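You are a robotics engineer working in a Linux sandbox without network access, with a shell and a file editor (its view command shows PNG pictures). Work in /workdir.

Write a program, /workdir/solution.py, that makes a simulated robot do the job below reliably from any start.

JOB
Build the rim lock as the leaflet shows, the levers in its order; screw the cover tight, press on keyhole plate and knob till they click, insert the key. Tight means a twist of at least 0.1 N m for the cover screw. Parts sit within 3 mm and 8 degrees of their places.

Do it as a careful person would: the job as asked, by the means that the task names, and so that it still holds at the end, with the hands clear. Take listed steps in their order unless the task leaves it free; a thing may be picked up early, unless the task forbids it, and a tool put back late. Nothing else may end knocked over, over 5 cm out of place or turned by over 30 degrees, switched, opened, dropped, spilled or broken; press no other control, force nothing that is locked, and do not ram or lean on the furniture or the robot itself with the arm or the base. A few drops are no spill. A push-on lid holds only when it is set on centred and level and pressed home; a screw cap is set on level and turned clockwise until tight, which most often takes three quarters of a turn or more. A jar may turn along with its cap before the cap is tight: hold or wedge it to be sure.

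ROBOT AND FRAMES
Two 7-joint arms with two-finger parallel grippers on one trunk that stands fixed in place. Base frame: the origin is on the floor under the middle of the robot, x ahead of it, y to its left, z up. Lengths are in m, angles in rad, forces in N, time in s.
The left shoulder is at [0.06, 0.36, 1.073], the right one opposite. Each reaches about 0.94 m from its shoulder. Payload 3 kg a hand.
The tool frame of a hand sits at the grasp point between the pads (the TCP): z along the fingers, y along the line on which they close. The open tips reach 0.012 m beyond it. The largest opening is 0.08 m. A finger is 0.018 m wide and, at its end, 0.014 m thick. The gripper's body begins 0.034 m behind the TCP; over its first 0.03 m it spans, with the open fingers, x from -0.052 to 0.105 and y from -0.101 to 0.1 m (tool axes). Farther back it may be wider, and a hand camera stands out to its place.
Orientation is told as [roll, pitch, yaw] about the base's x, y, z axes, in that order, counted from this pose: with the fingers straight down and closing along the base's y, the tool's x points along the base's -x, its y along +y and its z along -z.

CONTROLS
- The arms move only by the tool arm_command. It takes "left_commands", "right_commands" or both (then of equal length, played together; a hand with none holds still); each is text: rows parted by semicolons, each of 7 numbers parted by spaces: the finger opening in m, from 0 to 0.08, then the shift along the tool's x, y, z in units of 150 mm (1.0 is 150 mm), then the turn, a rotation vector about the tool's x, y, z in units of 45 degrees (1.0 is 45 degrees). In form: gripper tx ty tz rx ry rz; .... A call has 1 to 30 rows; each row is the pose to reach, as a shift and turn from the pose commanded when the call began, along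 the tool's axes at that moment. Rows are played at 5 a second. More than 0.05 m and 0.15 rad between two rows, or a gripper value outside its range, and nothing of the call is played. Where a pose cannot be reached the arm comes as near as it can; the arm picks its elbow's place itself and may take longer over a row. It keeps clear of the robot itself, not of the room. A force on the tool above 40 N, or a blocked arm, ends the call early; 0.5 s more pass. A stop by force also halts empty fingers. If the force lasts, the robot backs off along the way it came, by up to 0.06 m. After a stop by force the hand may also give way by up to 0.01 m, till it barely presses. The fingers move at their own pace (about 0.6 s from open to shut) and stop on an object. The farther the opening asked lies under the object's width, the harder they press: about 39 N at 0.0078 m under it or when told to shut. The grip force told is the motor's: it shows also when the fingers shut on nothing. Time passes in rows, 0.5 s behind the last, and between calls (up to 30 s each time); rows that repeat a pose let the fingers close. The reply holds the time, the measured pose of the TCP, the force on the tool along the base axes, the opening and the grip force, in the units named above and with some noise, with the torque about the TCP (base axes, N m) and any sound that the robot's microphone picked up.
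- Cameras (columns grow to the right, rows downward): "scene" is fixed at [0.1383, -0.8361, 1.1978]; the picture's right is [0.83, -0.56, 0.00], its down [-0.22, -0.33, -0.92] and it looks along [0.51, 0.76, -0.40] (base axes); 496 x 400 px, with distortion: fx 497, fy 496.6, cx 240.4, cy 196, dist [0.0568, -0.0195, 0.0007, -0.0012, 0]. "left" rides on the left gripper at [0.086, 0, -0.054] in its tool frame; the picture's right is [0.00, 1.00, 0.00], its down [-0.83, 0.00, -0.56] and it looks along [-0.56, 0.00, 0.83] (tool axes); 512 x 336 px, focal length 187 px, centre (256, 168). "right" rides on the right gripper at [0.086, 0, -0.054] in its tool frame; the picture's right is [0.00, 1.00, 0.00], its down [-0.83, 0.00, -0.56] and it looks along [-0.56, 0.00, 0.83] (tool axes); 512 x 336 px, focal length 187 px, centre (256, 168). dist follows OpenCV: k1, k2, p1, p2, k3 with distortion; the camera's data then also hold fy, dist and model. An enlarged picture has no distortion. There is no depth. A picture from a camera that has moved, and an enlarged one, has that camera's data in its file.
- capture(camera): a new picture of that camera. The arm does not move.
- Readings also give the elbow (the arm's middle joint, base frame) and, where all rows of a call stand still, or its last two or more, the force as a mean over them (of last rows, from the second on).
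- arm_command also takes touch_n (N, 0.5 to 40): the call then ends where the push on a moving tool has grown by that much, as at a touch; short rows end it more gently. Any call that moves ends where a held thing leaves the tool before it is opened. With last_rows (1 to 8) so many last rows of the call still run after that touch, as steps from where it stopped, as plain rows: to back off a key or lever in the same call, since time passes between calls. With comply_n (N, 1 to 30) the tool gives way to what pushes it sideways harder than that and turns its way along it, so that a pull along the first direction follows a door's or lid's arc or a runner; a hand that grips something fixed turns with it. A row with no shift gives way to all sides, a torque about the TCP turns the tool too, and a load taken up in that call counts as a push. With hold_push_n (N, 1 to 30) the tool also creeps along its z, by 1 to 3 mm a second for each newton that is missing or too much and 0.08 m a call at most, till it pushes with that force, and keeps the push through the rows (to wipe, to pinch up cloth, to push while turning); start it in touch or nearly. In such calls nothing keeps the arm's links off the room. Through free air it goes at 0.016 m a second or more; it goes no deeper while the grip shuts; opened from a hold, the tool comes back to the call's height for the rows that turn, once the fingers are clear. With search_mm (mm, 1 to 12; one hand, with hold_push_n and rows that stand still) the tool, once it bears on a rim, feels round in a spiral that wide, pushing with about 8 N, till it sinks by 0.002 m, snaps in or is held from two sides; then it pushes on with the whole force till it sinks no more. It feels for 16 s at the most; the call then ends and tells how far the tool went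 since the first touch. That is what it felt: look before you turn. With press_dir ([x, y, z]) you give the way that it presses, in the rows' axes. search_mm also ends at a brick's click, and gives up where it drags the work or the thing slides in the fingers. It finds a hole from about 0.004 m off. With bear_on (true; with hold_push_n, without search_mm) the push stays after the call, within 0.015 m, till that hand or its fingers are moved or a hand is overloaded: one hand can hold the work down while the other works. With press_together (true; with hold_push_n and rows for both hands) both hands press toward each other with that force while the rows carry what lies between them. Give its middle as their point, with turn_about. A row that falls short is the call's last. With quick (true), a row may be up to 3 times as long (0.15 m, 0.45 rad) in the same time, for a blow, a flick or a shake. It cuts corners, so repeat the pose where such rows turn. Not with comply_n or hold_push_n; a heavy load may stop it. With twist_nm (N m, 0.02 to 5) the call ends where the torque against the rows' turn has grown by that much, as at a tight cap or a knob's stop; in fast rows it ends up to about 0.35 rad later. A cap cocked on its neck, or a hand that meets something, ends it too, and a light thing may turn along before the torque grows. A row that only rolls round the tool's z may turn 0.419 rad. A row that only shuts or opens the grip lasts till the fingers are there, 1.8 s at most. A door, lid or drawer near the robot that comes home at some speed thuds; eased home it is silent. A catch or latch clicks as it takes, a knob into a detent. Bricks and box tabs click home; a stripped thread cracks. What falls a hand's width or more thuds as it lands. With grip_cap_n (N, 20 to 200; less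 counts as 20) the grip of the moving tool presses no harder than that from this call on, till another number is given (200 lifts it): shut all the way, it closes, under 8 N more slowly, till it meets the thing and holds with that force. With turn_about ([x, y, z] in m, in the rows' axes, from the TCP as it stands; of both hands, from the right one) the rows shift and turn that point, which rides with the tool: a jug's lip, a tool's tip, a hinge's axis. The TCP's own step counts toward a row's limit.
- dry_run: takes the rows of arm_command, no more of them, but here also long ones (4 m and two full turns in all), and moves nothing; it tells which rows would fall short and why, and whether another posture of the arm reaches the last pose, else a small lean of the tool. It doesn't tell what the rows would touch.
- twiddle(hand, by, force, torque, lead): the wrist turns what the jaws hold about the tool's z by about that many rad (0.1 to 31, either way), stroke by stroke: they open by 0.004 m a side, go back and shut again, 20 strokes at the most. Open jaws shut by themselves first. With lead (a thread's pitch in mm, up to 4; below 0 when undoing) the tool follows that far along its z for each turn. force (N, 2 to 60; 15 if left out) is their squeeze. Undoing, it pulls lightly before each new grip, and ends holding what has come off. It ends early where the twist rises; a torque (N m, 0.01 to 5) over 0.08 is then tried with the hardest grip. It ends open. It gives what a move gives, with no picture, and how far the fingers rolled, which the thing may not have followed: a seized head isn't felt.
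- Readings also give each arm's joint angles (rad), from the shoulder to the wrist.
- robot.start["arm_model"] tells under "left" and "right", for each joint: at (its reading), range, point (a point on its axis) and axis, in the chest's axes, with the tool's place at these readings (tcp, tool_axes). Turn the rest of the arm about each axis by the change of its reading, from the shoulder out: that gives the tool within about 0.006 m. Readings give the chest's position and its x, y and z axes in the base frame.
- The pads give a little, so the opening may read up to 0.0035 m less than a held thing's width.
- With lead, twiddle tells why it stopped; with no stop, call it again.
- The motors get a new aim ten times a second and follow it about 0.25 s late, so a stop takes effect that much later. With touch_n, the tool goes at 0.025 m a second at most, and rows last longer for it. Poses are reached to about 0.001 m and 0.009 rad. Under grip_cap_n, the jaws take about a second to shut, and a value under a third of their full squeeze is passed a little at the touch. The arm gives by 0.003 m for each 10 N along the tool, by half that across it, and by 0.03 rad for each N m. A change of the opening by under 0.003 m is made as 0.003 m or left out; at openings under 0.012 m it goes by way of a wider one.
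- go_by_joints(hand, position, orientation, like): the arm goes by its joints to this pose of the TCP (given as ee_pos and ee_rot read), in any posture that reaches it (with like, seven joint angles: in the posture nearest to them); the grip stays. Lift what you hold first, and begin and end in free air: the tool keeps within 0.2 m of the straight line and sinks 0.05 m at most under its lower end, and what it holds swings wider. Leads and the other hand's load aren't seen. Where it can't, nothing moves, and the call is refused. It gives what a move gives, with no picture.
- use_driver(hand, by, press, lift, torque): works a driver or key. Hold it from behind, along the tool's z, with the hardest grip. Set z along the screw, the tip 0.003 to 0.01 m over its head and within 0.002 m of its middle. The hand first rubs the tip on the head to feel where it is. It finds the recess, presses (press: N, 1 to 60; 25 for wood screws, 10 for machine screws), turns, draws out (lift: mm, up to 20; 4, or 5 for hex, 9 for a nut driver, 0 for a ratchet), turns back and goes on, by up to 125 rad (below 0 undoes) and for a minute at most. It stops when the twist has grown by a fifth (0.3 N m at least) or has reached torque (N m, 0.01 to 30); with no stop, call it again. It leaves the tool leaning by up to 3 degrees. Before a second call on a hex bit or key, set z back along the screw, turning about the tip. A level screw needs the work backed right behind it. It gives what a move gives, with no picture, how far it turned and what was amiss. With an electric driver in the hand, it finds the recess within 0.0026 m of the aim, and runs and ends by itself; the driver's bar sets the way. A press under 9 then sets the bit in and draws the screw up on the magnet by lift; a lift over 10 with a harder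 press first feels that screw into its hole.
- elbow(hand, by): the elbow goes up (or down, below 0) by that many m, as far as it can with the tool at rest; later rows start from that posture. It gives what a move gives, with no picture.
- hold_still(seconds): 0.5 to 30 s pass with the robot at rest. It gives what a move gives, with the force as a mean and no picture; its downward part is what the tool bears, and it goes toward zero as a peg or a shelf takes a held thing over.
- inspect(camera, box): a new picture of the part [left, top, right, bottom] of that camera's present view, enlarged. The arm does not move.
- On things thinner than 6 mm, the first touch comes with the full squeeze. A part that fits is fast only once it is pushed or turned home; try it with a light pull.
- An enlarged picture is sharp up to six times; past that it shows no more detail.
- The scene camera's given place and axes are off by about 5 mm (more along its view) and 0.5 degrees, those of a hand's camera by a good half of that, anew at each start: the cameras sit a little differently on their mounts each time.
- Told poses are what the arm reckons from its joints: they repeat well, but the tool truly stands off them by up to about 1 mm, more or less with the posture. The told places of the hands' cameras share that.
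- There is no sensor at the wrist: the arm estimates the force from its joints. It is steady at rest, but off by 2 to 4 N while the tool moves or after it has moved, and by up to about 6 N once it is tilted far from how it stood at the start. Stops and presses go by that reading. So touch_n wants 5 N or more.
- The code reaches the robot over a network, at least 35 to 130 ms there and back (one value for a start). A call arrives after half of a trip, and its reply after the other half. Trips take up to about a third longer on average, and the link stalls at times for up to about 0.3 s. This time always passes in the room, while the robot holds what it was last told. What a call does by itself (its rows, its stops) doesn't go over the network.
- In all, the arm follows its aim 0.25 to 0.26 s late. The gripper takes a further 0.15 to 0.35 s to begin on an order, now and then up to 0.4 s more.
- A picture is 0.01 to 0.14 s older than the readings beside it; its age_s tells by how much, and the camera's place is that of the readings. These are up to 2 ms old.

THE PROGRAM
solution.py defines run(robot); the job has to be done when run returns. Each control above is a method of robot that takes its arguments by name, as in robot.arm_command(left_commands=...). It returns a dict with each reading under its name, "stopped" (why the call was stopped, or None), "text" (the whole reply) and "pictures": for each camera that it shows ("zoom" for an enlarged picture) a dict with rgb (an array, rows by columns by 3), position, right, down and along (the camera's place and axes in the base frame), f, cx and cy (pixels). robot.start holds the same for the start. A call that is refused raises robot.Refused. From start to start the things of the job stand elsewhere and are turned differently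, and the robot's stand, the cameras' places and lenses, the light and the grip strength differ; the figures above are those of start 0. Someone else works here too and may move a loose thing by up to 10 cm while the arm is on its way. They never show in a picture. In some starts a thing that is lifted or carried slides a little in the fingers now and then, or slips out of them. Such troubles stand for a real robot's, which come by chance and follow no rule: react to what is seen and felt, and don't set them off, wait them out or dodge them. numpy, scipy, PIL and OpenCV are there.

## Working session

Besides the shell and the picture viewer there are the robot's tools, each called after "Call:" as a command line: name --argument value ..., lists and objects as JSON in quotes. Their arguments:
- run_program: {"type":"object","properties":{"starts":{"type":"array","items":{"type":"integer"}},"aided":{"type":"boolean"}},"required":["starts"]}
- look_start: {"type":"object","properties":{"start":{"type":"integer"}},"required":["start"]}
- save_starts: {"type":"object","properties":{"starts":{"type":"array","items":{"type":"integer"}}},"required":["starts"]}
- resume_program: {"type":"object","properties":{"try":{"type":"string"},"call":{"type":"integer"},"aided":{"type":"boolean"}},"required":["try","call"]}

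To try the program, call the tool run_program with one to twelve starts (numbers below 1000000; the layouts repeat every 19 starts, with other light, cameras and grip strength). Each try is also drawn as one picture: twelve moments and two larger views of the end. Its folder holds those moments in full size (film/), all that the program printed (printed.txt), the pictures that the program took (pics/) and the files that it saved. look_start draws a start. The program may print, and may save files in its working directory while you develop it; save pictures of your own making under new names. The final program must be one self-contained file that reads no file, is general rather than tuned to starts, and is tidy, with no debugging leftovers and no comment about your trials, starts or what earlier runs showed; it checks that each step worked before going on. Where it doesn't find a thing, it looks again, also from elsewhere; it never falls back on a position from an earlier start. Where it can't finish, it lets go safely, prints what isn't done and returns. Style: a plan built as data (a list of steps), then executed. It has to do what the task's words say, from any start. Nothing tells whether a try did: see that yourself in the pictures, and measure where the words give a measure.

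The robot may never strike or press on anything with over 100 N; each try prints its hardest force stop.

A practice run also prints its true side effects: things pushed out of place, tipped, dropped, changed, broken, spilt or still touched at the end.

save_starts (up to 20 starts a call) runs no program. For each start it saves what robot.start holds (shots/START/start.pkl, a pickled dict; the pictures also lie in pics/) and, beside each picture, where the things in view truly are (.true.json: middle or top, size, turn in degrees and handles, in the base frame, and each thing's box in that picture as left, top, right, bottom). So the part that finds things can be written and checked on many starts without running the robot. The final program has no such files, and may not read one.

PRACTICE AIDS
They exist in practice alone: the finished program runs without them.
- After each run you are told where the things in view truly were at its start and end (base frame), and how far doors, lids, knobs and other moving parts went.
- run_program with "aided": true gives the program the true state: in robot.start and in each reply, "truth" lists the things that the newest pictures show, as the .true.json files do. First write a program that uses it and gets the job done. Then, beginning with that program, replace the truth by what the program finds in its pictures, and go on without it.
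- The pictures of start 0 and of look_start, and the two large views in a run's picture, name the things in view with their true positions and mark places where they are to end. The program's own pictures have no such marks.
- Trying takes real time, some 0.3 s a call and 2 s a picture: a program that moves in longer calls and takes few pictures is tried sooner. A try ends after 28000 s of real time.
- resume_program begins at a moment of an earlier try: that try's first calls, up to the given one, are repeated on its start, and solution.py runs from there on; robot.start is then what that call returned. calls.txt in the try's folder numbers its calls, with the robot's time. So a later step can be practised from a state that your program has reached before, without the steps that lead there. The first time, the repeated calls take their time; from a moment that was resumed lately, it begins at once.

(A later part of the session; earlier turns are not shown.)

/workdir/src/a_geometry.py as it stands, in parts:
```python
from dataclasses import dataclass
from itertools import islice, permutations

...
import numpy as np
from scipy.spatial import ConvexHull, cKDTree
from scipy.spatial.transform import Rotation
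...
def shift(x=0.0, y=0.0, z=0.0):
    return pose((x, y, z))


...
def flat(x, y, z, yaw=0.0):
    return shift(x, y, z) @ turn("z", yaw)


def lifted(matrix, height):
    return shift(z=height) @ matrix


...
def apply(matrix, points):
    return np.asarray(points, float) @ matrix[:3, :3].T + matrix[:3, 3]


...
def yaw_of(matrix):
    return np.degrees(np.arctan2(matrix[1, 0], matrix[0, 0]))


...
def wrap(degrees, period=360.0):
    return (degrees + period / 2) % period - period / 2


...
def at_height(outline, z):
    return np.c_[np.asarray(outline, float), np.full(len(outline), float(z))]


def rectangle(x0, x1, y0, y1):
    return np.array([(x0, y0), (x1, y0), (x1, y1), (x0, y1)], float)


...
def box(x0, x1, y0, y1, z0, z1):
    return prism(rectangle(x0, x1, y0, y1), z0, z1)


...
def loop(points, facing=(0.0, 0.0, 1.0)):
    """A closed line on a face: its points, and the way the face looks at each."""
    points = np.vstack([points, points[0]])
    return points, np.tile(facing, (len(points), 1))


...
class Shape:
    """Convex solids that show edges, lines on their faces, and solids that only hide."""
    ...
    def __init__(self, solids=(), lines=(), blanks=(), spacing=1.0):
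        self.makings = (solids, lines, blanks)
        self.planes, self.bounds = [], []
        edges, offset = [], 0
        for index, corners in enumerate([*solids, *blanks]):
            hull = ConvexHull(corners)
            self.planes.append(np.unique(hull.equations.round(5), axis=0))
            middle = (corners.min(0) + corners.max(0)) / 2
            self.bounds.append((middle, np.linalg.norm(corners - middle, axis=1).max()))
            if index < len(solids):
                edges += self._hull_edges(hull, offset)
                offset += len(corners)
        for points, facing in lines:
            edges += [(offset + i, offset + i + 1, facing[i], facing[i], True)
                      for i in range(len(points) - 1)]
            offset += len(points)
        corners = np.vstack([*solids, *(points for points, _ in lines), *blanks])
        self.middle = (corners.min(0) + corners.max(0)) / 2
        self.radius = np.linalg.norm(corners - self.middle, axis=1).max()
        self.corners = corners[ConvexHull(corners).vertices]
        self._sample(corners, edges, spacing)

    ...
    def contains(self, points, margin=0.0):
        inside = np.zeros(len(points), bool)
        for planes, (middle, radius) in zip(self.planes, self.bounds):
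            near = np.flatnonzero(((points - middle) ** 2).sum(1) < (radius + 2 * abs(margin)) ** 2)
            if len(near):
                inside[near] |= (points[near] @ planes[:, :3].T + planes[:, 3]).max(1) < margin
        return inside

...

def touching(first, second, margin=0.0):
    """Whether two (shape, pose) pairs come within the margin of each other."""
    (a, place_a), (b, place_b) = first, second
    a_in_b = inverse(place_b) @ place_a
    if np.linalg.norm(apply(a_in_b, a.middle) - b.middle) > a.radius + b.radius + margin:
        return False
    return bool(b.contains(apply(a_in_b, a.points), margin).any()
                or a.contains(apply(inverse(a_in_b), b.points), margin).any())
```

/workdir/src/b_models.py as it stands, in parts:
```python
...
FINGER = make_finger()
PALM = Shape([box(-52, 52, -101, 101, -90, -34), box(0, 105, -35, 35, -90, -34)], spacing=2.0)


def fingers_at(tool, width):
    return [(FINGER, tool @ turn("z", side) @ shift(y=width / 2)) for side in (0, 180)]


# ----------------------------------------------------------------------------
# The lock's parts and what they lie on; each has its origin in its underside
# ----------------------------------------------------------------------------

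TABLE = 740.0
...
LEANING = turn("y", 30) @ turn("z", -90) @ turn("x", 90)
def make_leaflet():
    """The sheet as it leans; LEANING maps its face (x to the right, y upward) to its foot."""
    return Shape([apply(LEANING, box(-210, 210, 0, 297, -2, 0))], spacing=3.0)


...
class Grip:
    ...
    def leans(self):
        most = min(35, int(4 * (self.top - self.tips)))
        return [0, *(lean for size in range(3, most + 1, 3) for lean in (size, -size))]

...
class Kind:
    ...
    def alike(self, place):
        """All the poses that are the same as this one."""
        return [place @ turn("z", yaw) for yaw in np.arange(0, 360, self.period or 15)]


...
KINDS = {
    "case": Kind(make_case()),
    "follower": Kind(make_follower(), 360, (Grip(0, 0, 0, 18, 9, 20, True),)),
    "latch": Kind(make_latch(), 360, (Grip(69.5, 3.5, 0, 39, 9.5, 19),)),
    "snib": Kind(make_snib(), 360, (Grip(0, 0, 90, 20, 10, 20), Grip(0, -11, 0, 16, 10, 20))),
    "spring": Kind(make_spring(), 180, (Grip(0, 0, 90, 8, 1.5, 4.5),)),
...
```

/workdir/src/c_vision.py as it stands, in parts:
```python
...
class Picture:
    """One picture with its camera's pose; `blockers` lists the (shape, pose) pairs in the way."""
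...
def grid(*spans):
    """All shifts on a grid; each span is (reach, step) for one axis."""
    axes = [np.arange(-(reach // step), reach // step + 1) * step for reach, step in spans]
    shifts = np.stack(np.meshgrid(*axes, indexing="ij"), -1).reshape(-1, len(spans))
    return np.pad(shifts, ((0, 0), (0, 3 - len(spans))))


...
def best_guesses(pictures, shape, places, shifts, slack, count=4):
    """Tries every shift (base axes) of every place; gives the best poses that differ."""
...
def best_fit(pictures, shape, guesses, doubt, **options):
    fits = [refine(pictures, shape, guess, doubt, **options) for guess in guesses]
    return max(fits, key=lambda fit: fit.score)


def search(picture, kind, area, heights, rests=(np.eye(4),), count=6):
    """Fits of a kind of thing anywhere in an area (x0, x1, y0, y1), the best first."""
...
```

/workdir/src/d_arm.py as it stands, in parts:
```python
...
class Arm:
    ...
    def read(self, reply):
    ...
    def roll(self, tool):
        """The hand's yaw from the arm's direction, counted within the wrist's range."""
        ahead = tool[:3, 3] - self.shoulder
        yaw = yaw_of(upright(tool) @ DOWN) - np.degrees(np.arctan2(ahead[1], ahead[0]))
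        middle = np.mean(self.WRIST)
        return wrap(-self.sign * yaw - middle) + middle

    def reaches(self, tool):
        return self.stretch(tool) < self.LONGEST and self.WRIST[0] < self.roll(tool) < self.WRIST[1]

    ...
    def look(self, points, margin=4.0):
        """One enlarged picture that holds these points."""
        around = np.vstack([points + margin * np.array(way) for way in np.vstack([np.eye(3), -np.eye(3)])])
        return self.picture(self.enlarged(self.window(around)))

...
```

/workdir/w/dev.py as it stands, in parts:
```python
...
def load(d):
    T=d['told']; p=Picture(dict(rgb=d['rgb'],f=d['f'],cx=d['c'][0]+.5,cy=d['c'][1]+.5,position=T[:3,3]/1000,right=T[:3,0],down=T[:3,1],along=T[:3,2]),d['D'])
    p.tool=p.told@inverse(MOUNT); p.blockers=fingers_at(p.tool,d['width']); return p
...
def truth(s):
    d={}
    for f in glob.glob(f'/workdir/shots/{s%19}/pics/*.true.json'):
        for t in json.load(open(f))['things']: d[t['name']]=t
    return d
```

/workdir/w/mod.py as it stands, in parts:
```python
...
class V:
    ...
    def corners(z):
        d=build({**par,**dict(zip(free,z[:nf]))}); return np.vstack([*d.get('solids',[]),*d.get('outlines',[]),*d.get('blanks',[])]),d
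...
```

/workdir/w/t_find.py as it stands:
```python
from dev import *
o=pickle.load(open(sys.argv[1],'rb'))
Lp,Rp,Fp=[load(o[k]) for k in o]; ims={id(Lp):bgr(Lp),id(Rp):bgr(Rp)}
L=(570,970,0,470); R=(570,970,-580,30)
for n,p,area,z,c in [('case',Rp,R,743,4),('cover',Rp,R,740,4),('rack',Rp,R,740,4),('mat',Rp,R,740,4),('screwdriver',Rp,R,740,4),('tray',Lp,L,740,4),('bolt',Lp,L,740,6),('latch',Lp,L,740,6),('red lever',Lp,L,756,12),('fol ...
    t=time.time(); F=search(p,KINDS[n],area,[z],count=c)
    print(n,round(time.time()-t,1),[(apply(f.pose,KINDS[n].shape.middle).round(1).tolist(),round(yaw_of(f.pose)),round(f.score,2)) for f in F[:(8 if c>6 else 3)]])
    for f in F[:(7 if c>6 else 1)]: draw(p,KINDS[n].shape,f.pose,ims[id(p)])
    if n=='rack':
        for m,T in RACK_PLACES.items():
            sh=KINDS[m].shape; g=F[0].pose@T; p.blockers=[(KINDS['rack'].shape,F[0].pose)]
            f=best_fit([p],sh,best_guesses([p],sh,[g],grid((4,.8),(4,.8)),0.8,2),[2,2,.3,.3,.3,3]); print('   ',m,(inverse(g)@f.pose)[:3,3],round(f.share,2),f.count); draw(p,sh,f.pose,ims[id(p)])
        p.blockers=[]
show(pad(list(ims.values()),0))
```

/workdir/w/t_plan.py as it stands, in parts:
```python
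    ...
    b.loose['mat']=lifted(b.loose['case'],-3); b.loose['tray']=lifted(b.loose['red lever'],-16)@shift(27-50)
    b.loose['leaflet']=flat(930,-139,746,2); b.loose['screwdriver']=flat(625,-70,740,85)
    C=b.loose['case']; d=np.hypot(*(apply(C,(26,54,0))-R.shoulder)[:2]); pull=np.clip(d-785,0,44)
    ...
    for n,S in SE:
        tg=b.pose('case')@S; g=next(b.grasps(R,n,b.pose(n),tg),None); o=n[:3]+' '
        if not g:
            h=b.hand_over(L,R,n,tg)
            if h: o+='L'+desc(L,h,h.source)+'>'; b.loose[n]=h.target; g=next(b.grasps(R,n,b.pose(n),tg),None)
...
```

View /workdir/runs/003_start0/leaf.png

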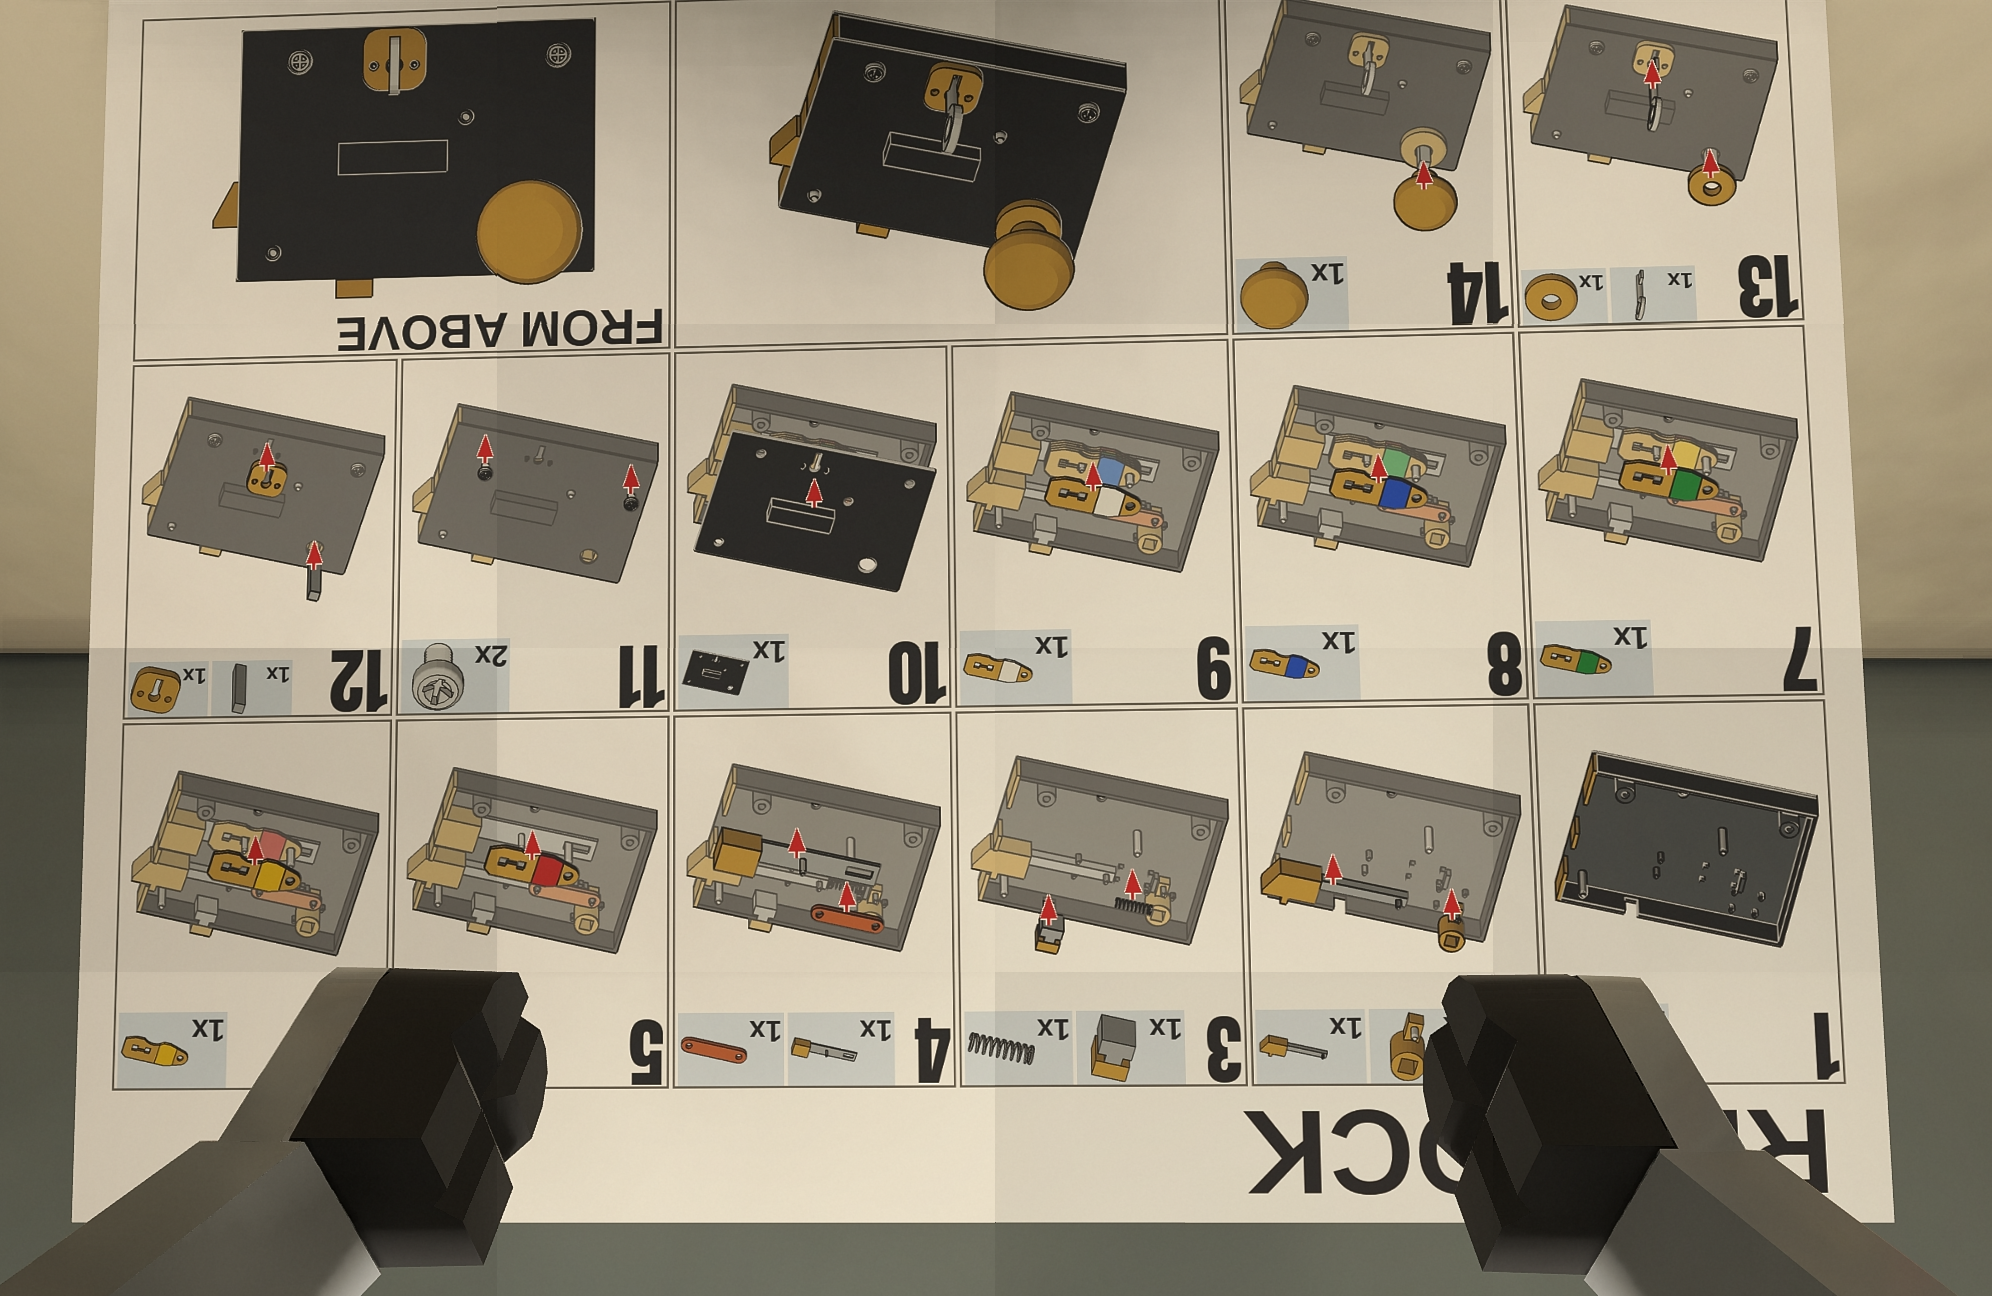

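```bash
cd /workdir && python3 w/t_find.py runs/010_start0/survey.pkl | cut -c1-170; ls runs/010_start0 runs/010_start0/pics | head -30; cat runs/010_start0/calls.txt | head -5
```

```text
case 2.8 [([782.6, -73.0, 758.0], -69, np.float64(0.78)), ([782.6, -73.0, 758.0], -69, np.float64(0.78)), ([760.2, -278.4, 758.0], 0, np.float64(0.21))]
cover 1.1 [([697.9, -452.6, 746.4], -83, np.float64(0.66)), ([768.5, -276.2, 746.5], -177, np.float64(0.18)), ([724.7, -283.1, 746.5], -4, np.float64(0.17))]
rack 0.8 [([711.1, -279.1, 755.1], -92, np.float64(0.86)), ([711.1, -279.1, 755.0], -92, np.float64(0.86)), ([760.6, -280.6, 755.0], -92, np.float64(0.43))]
    knob [ 0.25 -0.12 -0.03] 0.88 63
    link [-0.02  0.11  0.  ] 0.8 121
    keyhole plate [ 0.03 -0.11 -0.  ] 0.87 203
    snib [ 0.01 -0.06 -0.  ] 0.67 125
    spring [-3.3  -0.53  0.01] 0.29 54
    spindle [ 0.2  -3.38 -0.  ] 0.56 18
    key [ 0.32 -0.13  0.  ] 0.7 98
    first screw [0.05 0.04 0.  ] 0.69 68
    second screw [0.01 0.   0.01] 0.77 79
mat 0.3 [([781.7, -72.7, 741.6], 111, np.float64(0.71)), ([781.7, -72.7, 741.6], 111, np.float64(0.7)), ([786.5, -85.4, 741.6], 110, np.float64(0.65))]
screwdriver 0.8 [([609.8, -67.4, 754.5], 80, np.float64(0.46)), ([925.0, -168.2, 754.5], -97, np.float64(0.26)), ([731.5, -232.3, 754.5], 172, np.float64(0.22))]
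tray 0.5 [([687.4, 198.2, 743.8], 79, np.float64(0.7)), ([687.4, 198.2, 743.8], 79, np.float64(0.7)), ([681.1, 172.3, 744.1], 78, np.float64(0.47))]
bolt 1.0 [([856.4, 133.3, 750.0], -97, np.float64(0.66)), ([936.7, -2.2, 750.0], 80, np.float64(0.22)), ([923.7, -0.3, 750.0], 88, np.float64(0.19))]
latch 1.1 [([844.1, 302.4, 749.4], -95, np.float64(0.73)), ([844.1, 302.4, 749.4], -95, np.float64(0.73)), ([715.3, 166.3, 749.5], -11, np.float64(0.21))]
red lever 1.6 [([697.7, 249.2, 757.6], -101, np.float64(0.7)), ([754.4, 237.7, 757.5], -102, np.float64(0.68)), ([733.9, 135.7, 757.5], -102, np.float64(0.65)), ([733.9, 
follower 2.6 [([657.0, 387.0, 750.0], -71, np.float64(0.63)), ([656.2, 388.9, 750.0], -89, np.float64(0.37)), ([660.6, 394.4, 750.0], -168, np.float64(0.35))]
rose 0.1 [([644.5, 260.0, 752.5], 0, np.float64(0.69)), ([644.5, 260.0, 752.5], 0, np.float64(0.67)), ([959.7, 25.9, 752.5], 0, np.float64(0.23))]
runs/010_start0:
calls.txt
film
film.png
pics
printed.txt
solution.py
survey.pkl

runs/010_start0/pics:
000_left.json
000_left.png
000_right.json
000_right.png
000_scene.json
000_scene.png
003_zoom.json
003_zoom.png
004_zoom.json
004_zoom.png
005_left.json
005_left.png
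006_zoom.json
006_zoom.png
007_zoom.json
007_zoom.png
008_zoom.json
008_zoom.png
009_zoom.json
009_zoom.png
1 1.2 s arm_command
2 2.9 s arm_command
3 3.0 s inspect
4 3.0 s inspect
5 3.6 s capture
```

View /workdir/w/v.png

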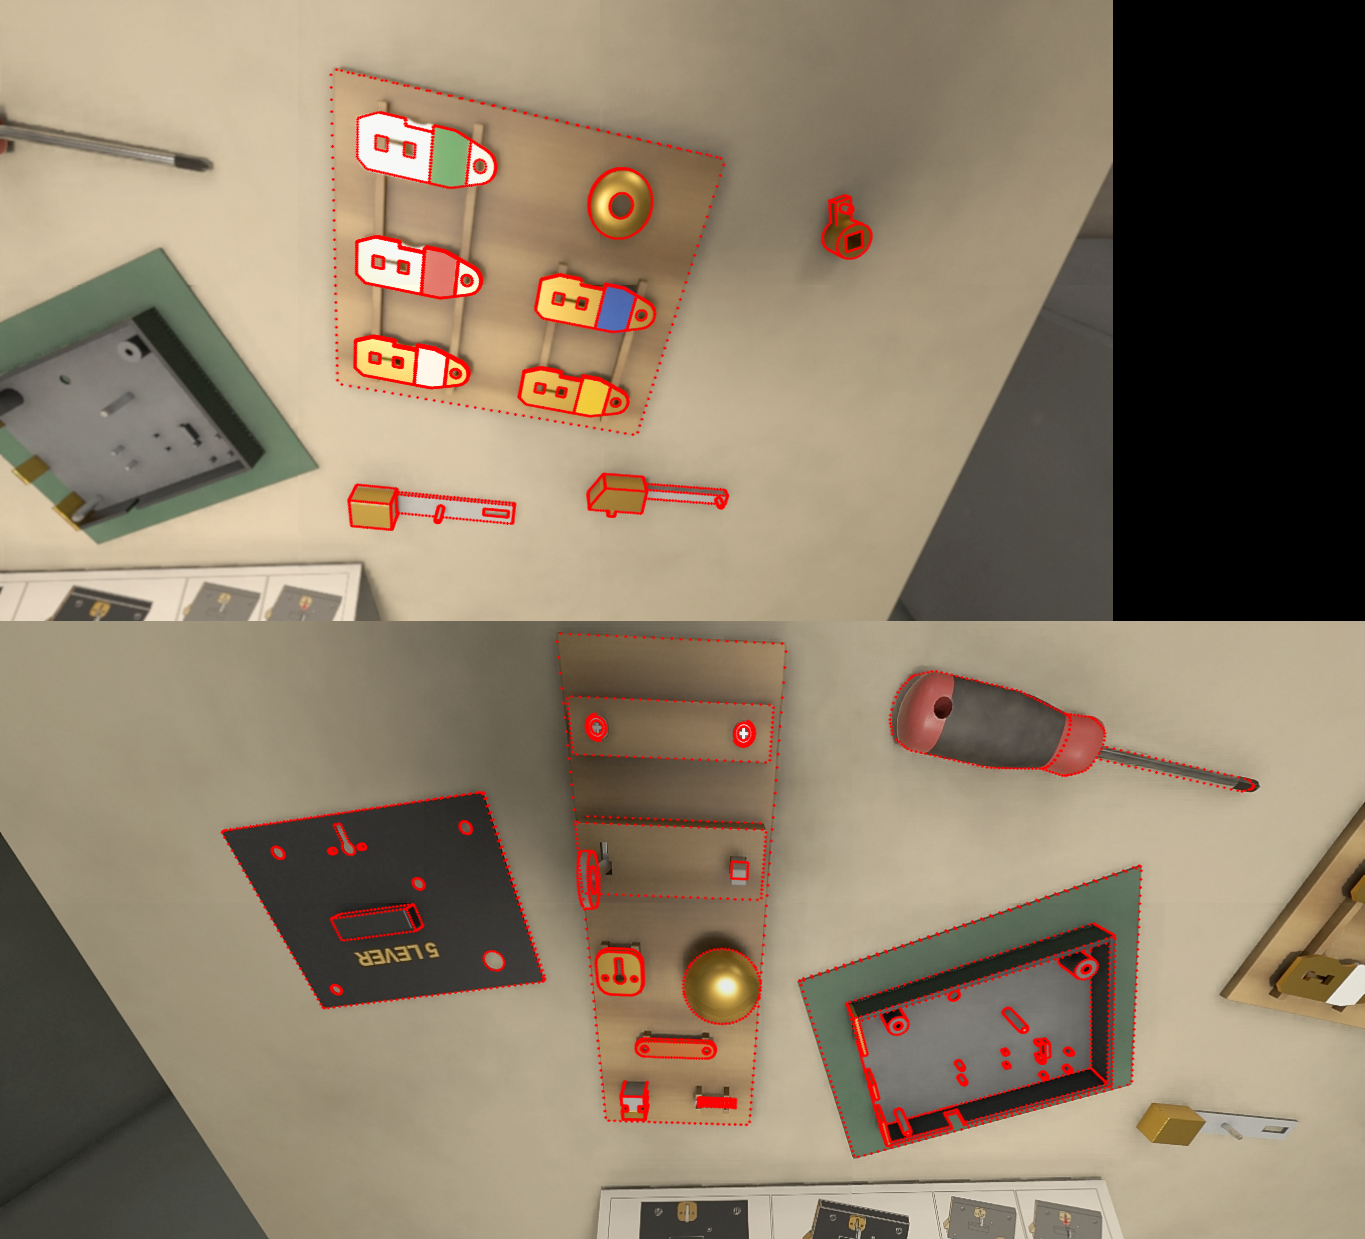

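```bash
cd /workdir
python3 - <<'E'
import pickle,numpy as np
np.set_printoptions(suppress=True,precision=2,linewidth=200)
for s in range(19):
    d=pickle.load(open(f'shots/{s}/start.pkl','rb')); p=d['pictures']['scene']
    v=np.array([.78,-.07,.77])-p['position']
    print(s,np.array(p['position']),round(p['f']),p['rgb'].shape[:2],'d %.2f az %.0f el %.0f'%(np.linalg.norm(v),np.degrees(np.arctan2(v[1],v[0])),np.degrees(np.arcsin(-v[2]/np.linalg.norm(v)))),np.array(p.get('dist',[0]))[:2],np.array(d['chest position']),np.array(d['left_ee_pos']),np.array(d['right_ee_pos']),d['pictures']['left']['rgb'].shape[:2],round(d['pictures']['left']['f']),round(d['pictures']['right']['f']))
print(p.keys())
E
```

```text
0 [ 0.14 -0.84  1.2 ] 497 (400, 496) d 1.09 az 50 el 23 [ 0.06 -0.02] [ 0.   -0.    1.07] [0.66 0.17 0.98] [ 0.51 -0.3   1.05] (336, 512) 187 187
1 [ 0.27 -0.78  1.44] 457 (400, 496) d 1.10 az 54 el 38 [ 0.06 -0.02] [ 0.   -0.    1.07] [0.55 0.18 1.01] [ 0.57 -0.31  1.09] (336, 512) 187 187
2 [ 0.46 -0.9   1.44] 385 (400, 496) d 1.12 az 69 el 37 [ 0.06 -0.02] [ 0.   -0.    1.07] [0.39 0.62 0.98] [ 0.48 -0.26  1.04] (336, 512) 187 187
3 [0.61 0.74 1.48] 382 (400, 496) d 1.09 az -78 el 41 [ 0.06 -0.02] [-0.    0.    1.07] [0.48 0.19 1.02] [ 0.54 -0.34  1.02] (336, 512) 187 187
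4 [ 0.53 -0.78  1.59] 342 (400, 496) d 1.11 az 71 el 48 [ 0.06 -0.02] [-0.   -0.    1.07] [0.61 0.14 0.98] [ 0.53 -0.31  1.02] (336, 512) 187 187
5 [ 0.4  -0.62  1.69] 396 (400, 496) d 1.14 az 55 el 54 [ 0.06 -0.02] [ 0.   -0.    1.07] [0.63 0.21 1.  ] [ 0.45 -0.25  1.06] (336, 512) 187 187
6 [0.53 0.67 1.54] 385 (400, 496) d 1.09 az -71 el 45 [ 0.06 -0.02] [ 0.   -0.    1.07] [0.51 0.13 1.05] [ 0.62 -0.3   1.03] (336, 512) 187 187
7 [ 0.32 -0.85  1.38] 418 (400, 496) d 1.10 az 60 el 34 [ 0.06 -0.02] [ 0.   -0.    1.07] [0.55 0.13 0.99] [ 0.53 -0.28  1.04] (336, 512) 187 187
8 [ 0.14 -1.13  1.56] 537 (400, 496) d 1.47 az 59 el 33 [ 0.06 -0.02] [0.   0.   1.07] [0.6  0.24 1.06] [ 0.54 -0.34  1.06] (336, 512) 187 187
9 [ 0.4  -0.91  1.42] 436 (400, 496) d 1.13 az 65 el 35 [ 0.06 -0.02] [-0.    0.    1.07] [0.62 0.23 1.03] [ 0.57 -0.24  1.08] (336, 512) 187 187
10 [ 0.7  -1.22  1.57] 530 (400, 496) d 1.41 az 86 el 35 [ 0.06 -0.02] [ 0.   -0.    1.07] [0.63 0.26 1.04] [ 0.51 -0.24  1.06] (336, 512) 187 187
11 [ 0.55 -0.63  1.69] 332 (400, 496) d 1.10 az 67 el 57 [ 0.06 -0.02] [-0.   -0.    1.07] [0.56 0.2  1.07] [ 0.55 -0.29  1.01] (336, 512) 187 187
12 [ 0.56 -0.69  1.72] 365 (400, 496) d 1.16 az 71 el 55 [ 0.06 -0.02] [-0.    0.    1.07] [0.62 0.25 0.98] [ 0.5  -0.29  1.05] (336, 512) 187 187
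13 [0.38 0.65 1.99] 492 (400, 496) d 1.47 az -61 el 56 [ 0.06 -0.02] [0.   0.   1.07] [0.51 0.19 1.06] [ 0.54 -0.24  1.02] (336, 512) 187 187
14 [ 0.18 -0.83  1.19] 495 (400, 496) d 1.06 az 52 el 23 [ 0.06 -0.02] [0.   0.   1.07] [0.64 0.22 1.01] [ 0.58 -0.24  1.07] (336, 512) 187 187
15 [ 0.4  -0.85  1.45] 401 (400, 496) d 1.10 az 64 el 38 [ 0.06 -0.02] [-0.   -0.    1.07] [0.48 0.2  1.01] [ 0.49 -0.3   0.99] (336, 512) 187 187
16 [ 0.32 -0.94  1.25] 436 (400, 496) d 1.09 az 62 el 26 [ 0.06 -0.02] [ 0.   -0.    1.07] [0.56 0.24 1.02] [ 0.57 -0.24  1.01] (336, 512) 187 187
17 [ 0.4  -0.68  1.65] 390 (400, 496) d 1.14 az 58 el 51 [ 0.06 -0.02] [-0.    0.    1.07] [0.56 0.22 1.05] [ 0.46 -0.24  1.09] (336, 512) 187 187
18 [0.46 0.68 1.52] 428 (400, 496) d 1.10 az -67 el 43 [ 0.06 -0.02] [-0.    0.    1.07] [0.53 0.16 1.06] [ 0.58 -0.29  0.98] (336, 512) 187 187
dict_keys(['position', 'right', 'down', 'along', 'f', 'cx', 'cy', 'fy', 'dist', 'model', 'age_s', 'rgb'])
```

```bash
cd /workdir
python3 - <<'E'
import re
p='src/a_geometry.py'; s=open(p).read()
i=s.index('\n\ndef touching'); s=s[:i]
s=s.rstrip('\n')+'''

    def skin(self, spacing):
        """Points on the edges and just under the faces."""
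        low, high = self.corners.min(0), self.corners.max(0)
        axes = [np.linspace(a, b, int((b - a) / spacing) + 2) for a, b in zip(low, high)]
        points = np.stack(np.meshgrid(*axes), -1).reshape(-1, 3)
        return np.vstack([self.points, points[self.contains(points, 0.01) & ~self.contains(points, -0.9 * spacing)]])
'''
s=s.replace("from scipy.spatial import ConvexHull, cKDTree","from scipy.spatial import ConvexHull")
open(p,'w').write(s)
p='src/b_models.py'; s=open(p).read()
s=s.replace('''    return Shape([apply(LEANING, box(-210, 210, 0, 297, -2, 0))], spacing=3.0)''','''    strips = [apply(LEANING, box(-210, 210, y, y + 9, -4, -0.2)) for y in range(0, 297, 9)]
    outline = loop(apply(LEANING, at_height(rectangle(-210, 210, 0, 297), 0)), LEANING[:3, 2])
    return Shape(lines=[outline], blanks=strips, spacing=3.0)''')
s=s.replace('''box(0, 105, -35, 35, -90, -34)], spacing=2.0)
''','''box(0, 105, -35, 35, -90, -34)], spacing=2.0)
FINGER_SKIN, PALM_SKIN = FINGER.skin(1.6), PALM.skin(5.0)
''')
s=s.replace('''for side in (0, 180)]

''','''for side in (0, 180)]


def finger_points(width):
    return np.vstack([apply(place, FINGER_SKIN) for _, place in fingers_at(np.eye(4), width)])

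''',1)
open(p,'w').write(s)
E
cat > src/e_bench.py <<'E'
from d_arm import *

# ----------------------------------------------------------------------------
# What is known of the things on the bench, and which grasps that leaves
# ----------------------------------------------------------------------------


class Setback(Exception):
    """Something did not go as planned; the step starts again from a fresh look."""


class Relief:
    """A height map of the table and the bodies on it, each widened by the margin."""

    CORNER, EXTENT, STEP = np.array([450.0, -750.0]), np.array([750.0, 1500.0]), 0.05

    def __init__(self, bodies, margin):
        self.cell = max(0.2, margin / 4)
        self.heights = np.zeros((self.EXTENT / self.cell).astype(int), np.uint16)
        solids = [apply(place, solid) for shape, place in bodies for solid in shape.volumes]
        for solid in sorted(solids, key=lambda corners: corners[:, 2].max()):
            outline = cv2.convexHull(np.ascontiguousarray(self.cells(solid)[:, ::-1]))
            top = int(max(solid[:, 2].max() - TABLE, 0) / self.STEP)
            cv2.fillConvexPoly(self.heights, outline, top)
            cv2.polylines(self.heights, [outline], True, top, 1 + int(2 * margin / self.cell))

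    def cells(self, points):
        return np.rint((points[..., :2] - self.CORNER) / self.cell).astype(np.int32)

    def clearance(self, points):
        """How far the points could sink before one of them touches."""
        cells = np.clip(self.cells(points), 0, np.array(self.heights.shape) - 1)
        return (points[..., 2] - TABLE - self.STEP * self.heights[cells[..., 0], cells[..., 1]]).min(-1)


@dataclass
class Grasp:
    """`tool` is the tool's pose in the part's frame; the part goes from `source` to `target`."""
    grip: Grip
    tool: np.ndarray
    source: np.ndarray
    target: np.ndarray
    opening: float


class Bench:
    """`loose` holds poses in the base frame, `built` the poses of fitted parts in the case."""

    def __init__(self):
        self.loose, self.built = {}, {}

    def pose(self, name):
        return self.loose["case"] @ self.built[name] if name in self.built else self.loose[name]

    def bodies(self, *without):
        return [(KINDS[name].shape, self.pose(name))
                for name in (*self.loose, *self.built) if name not in without]


class Planner:
    """Finds grasps of one part that the arms reach and the other things leave room for."""

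    FRONT = 575.0
    RELEASE = 2.4
    ROOMY, TIGHT = 1.5, 0.0

    def __init__(self, bench, name):
        self.kind, others = KINDS[name], bench.bodies(name)
        self.reliefs = {margin: Relief(others, margin) for margin in (self.ROOMY, self.TIGHT, 3.0)}

    def has_room(self, arm, tool, openings, margin):
        """Whether the hand can come straight down to this pose."""
        return (arm.reaches(tool) and arm.reaches(lifted(tool, 60))
                and all(self.reliefs[margin].clearance(apply(tool, finger_points(opening))) > 0.3
                        for opening in openings)
                and self.reliefs[3.0].clearance(apply(tool, PALM_SKIN)) > 2.5)

    def easiest(self, arm, place, tool, openings, margin):
        """Among the part's alike poses, the handiest that leaves the hand room."""
        places = sorted(self.kind.alike(place), key=lambda alike: arm.strain(alike @ tool))
        return next((alike for alike in places if self.has_room(arm, alike @ tool, openings, margin)), None)

    def holds(self, arm, place):
        """The ways to hold the part as (grip, tool pose, margin), the plainest first."""
        ranked = []
        for rank, grip in enumerate(self.kind.grips):
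            for flip, lean in product((0, 180), grip.leans()):
                tool = grip.tool(flip, lean)
                strain = min(arm.strain(alike @ tool) for alike in self.kind.alike(place)[::3])
                cost = 8 * rank + max(lean, -2.5 * lean) + strain / 15
                ranked += [(cost, grip, tool, self.ROOMY), (cost + 10, grip, tool, self.TIGHT)]
        return [row[1:] for row in sorted(ranked, key=lambda row: row[0])]

    def grasps(self, arm, source, target):
        """The grasps with which this arm can take the part from source to target; None is anywhere."""
        for grip, tool, margin in self.holds(arm, source if target is None else target):
            end = None
            if target is not None:
                end = self.easiest(arm, target, tool, [grip.width, grip.width + self.RELEASE], margin)
                if end is None:
                    continue
            if source is None:
                yield Grasp(grip, tool, None, end, grip.width + 12)
                continue
            for gap in (12, 7, 4) if margin else (7, 4, self.RELEASE):
                start = self.easiest(arm, source, tool, [grip.width, grip.width + gap], margin)
                if start is not None:
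                    yield Grasp(grip, tool, start, end, grip.width + gap)
                    break

    def free_places(self):
        """Poses on the bare table between the arms, those with most room round them first."""
        relief, shape = self.reliefs[3.0], self.kind.shape
        room = relief.cell * cv2.distanceTransform((relief.heights == 0).astype(np.uint8), cv2.DIST_L2, 3)
        outline, shifts = shape.points[::1 + len(shape.points) // 80], grid((90, 10), (120, 10))
        ranked = []
        for yaw in range(-180, 180, 15) if self.kind.period else [0]:
            place = flat(680, 20, TABLE, yaw) @ shift(*-shape.middle[:2])
            points = apply(place, outline) + shifts[:, None]
            cells = relief.cells(points)
            gaps = np.minimum(room[cells[..., 0], cells[..., 1]], points[..., 0] - self.FRONT).min(1)
            ranked += [(min(gap, 30) - 0.03 * np.linalg.norm(move) - 0.03 * abs(wrap(yaw + 90)), move, place)
                       for gap, move in zip(gaps, shifts) if gap > 3]
        return (pose(move) @ place for _, move, place in sorted(ranked, key=lambda row: -row[0]))

    def hand_over(self, giver, taker, source, target):
        """A grasp with which one arm lays the part where the other can take it to the target."""
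        taking = list(islice(self.grasps(taker, None, target), 2))
        for grasp in islice(self.grasps(giver, source, None), 6):
            for place in islice(self.free_places(), 1500):
                grasp.target = self.easiest(giver, place, grasp.tool, [grasp.grip.width + 12], self.ROOMY)
                if grasp.target is not None and any(
                        self.easiest(taker, place, other.tool, [other.opening], self.ROOMY) is not None
                        for other in taking):
                    return grasp
        return None
E
python3 - <<'E'
p='/workdir/src/a_geometry.py'; s=open(p).read()
s=s.replace("from itertools import islice, permutations","from itertools import islice, permutations, product")
s=s.replace("        self.makings = (solids, lines, blanks)\n","        self.makings, self.volumes = (solids, lines, blanks), [*solids, *blanks]\n").replace("enumerate([*solids, *blanks])","enumerate(self.volumes)")
open(p,'w').write(s)
p='/workdir/src/d_arm.py'; s=open(p).read()
s=s.replace('''    def reaches(self, tool):''','''    def strain(self, tool):
        """How far the wrist would be turned from its handiest angle."""
        return abs(self.roll(tool) - 30)

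    def reaches(self, tool):''')
open(p,'w').write(s)
p='/workdir/w/t_plan.py'; s=open(p).read()
s=s.replace("tg=b.pose('case')@S; g=next(b.grasps(R,n,b.pose(n),tg),None)","tg=b.pose('case')@S; P=Planner(b,n); g=next(P.grasps(R,b.pose(n),tg),None)").replace("b.hand_over(L,R,n,tg)","P.hand_over(L,R,b.pose(n),tg)").replace("next(b.grasps(R,n,b.pose(n),tg),None)","next(P.grasps(R,b.pose(n),tg),None)")
s=s.replace("b.loose['leaflet']=flat(930,-139,746,2)","b.loose['leaflet']=flat(b.loose['case'][0,3]+148,-139,746,2)")
open(p,'w').write(s)
E
python3 w/t_plan.py 0 1 3 10 14
```

```text
0 44 fol L+0/19>+0/21 lat L+0/-5>+0/21 sni +0/111 spr +0/111 bol L+15/174>+0/21 lin +0/111 red -6/111 yel L+0/-101>+0/111 gre +0/111 blu L+0/-101>+0/111 whi L+0/-101>+0/111 cov +0/111 fir -12/21 sec +0/51 spi +0/21 key -12/-159 ros +21/111 key +0/21 kno +0/21 3
1 28 fol L+0/12>+6/172 lat L+0/-17>+0/-8 sni +0/82 spr +0/82 bol NONE!! lin +0/82 red L+0/-84>+0/82 yel L+0/-84>+0/82 gre +0/82 blu L+0/-84>+0/82 whi L+0/-84>+0/82 cov +0/82 fir -12/52 sec +0/52 spi +6/172 key -15/172 ros +15/142 key +0/-8 kno +6/172 3
3 37 fol L+0/-26>+6/172 lat L+0/4>+0/-8 sni -3/-8 spr NONE!! bol NONE!! lin +0/82 red -6/82 yel L+0/-94>+0/82 gre +0/82 blu L+0/-94>+0/82 whi L+0/-94>+0/82 cov +0/82 fir -12/52 sec +0/52 spi +3/172 key -12/172 ros +15/127 key +0/-8 kno +3/172 3
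10 44 fol L+0/-15>+9/-180 lat NONE!! sni -3/0 spr -6/90 bol L+9/177>+0/0 lin -6/90 red -6/90 yel L+0/-98>+0/90 gre +0/90 blu L+0/-98>+0/90 whi L+0/-98>+0/90 cov +0/90 fir -12/45 sec +0/60 spi +9/-180 key -15/-180 ros +18/150 key +0/0 kno +9/-180 3
14 44 fol L+0/8>+9/-178 lat L+24/-179>+0/2 sni +0/2 spr +0/92 bol L+18/-156>+0/2 lin +0/92 red +0/92 yel L+0/-88>+0/92 gre +0/92 blu L+0/-88>+0/92 whi L+0/-88>+0/92 cov +0/92 fir -12/17 sec +0/62 spi +6/-178 key -15/-178 ros +6/-178 key +0/2 kno +6/-178 3
```

```bash
cd /workdir/w && cat > t_leafpose.py <<'E'
from dev import *
out={}
for s in range(19):
    d=pickle.load(open(f'../shots/{s}/start.pkl','rb')); P=[]
    p=dict(d['pictures']['scene']); K=np.array([[p['f'],0,p['cx']-.5],[0,p['fy'],p['cy']-.5],[0,0,1]]); K2=K.copy(); K2[1,1]=p['f']
    p['rgb']=cv2.undistort(p['rgb'],K,np.array(p['dist']),None,K2); P=[Picture(p)]
    r={}
    for n,area,z in (('leaflet',None,746.6),('screwdriver',(560,760,-250,150),740)):
        sh=KINDS[n].shape
        if area is None:
            G=best_guesses(P,sh,[flat(935,-100,z,y) for y in range(-10,11,2)],grid((60,4),(200,4)),4,3); f=best_fit(P,sh,G,[10,10,1,.3,.3,5],reaches=(8,6,4,3,2))
        else: f=search(P[0],KINDS[n],area,[z])[0]
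        r[n]=f.pose; print(s if area is None else '',n[:4],f.pose[:2,3].round(),round(yaw_of(f.pose)),round(f.share,2),end=' ')
    T=truth(s); print('case',np.array(T['rim lock case']['centre'][:2])*1e3,'bolt',np.array(T['dead bolt']['centre'][:2])*1e3,T['dead bolt']['yaw'],'latch',np.array(T['bevelled latch']['centre'][:2])*1e3,T['bevelled latch']['yaw'])
    out[s]=r
pickle.dump(out,open('leafposes.pkl','wb'))
E
python3 t_leafpose.py
```

```text
0 leaf [ 915. -141.] 1 0.99  scre [604. -79.] 83 0.6 case [783. -74.] bolt [858. 135.] -96.0 latch [845. 304.] -95.0
1 leaf [ 953. -140.] -1 0.73  scre [621. -92.] 91 0.58 case [776. -53.] bolt [883. 146.] -90.0 latch [838. 286.] -107.0
2 leaf [ 954. -127.] 8 0.81  scre [608. -91.] 78 0.96 case [799. -84.] bolt [840. 127.] -102.0 latch [916. 222.] -80.0
3 leaf [965. -45.] -9 0.86  scre [614. -60.] 83 0.75 case [796. -85.] bolt [892. 138.] -83.0 latch [823. 235.] -86.0
4 leaf [964. -63.] 10 0.92  scre [ 599. -105.] 101 0.69 case [809. -77.] bolt [877. 139.] -102.0 latch [839. 328.] -72.0
5 leaf [ 947. -110.] -2 0.84  scre [634. -80.] 96 0.71 case [806. -89.] bolt [867.  99.] -95.0 latch [839. 264.] -93.0
6 leaf [957. -46.] -3 0.73  scre [616. -26.] 86 0.69 case [798. -64.] bolt [823. 133.] -95.0 latch [897. 198.] -104.0
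7 leaf [ 938. -121.] -9 0.73  scre [618. -90.] 84 0.85 case [785. -73.] bolt [825. 121.] -120.0 latch [858. 248.] -123.0
8 leaf [941. -78.] -4 0.99  scre [637. -75.] 78 0.82 case [799. -78.] bolt [876. 116.] -90.0 latch [877. 299.] -77.0
9 leaf [948.  12.] 4 0.99  scre [615. -74.] 110 0.68 case [773. -51.] bolt [891. 114.] -90.0 latch [906. 303.] -78.0
10 leaf [952. -78.] 11 0.45  scre [ 688. -127.] 90 0.92 case [813. -57.] bolt [839. 141.] -93.0 latch [916. 245.] -66.0
11 leaf [ 923. -179.] 6 0.81  scre [690. -63.] 104 0.44 case [779. -77.] bolt [813. 117.] -89.0 latch [834. 283.] -88.0
12 leaf [ 940. -151.] 8 0.89  scre [608. -36.] 94 0.84 case [774. -47.] bolt [855. 147.] -105.0 latch [929. 278.] -109.0
13 leaf [965.  19.] -5 0.78  scre [553.  -4.] -18 0.49 case [795. -56.] bolt [872. 140.] -107.0 latch [873. 269.] -112.0
14 leaf [ 934. -151.] 3 0.99  scre [610. -71.] 100 0.74 case [808. -62.] bolt [836. 154.] -66.0 latch [906. 244.] -89.0
15 leaf [948. -23.] 2 0.92  scre [612. -77.] 92 0.66 case [791. -64.] bolt [826. 148.] -84.0 latch [862. 279.] -81.0
16 leaf [980.  -1.] 1 0.78  scre [611. -72.] 84 0.87 case [761. -67.] bolt [839. 143.] -67.0 latch [879. 292.] -71.0
17 leaf [935. -13.] 0 0.89  scre [ 620. -113.] 95 0.75 case [770. -92.] bolt [845. 121.] -55.0 latch [850. 248.] -83.0
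18 leaf [931. -45.] -3 1.0  scre [646. -34.] 75 0.53 case [796. -62.] bolt [840. 128.] -75.0 latch [938. 280.] -110.0
```

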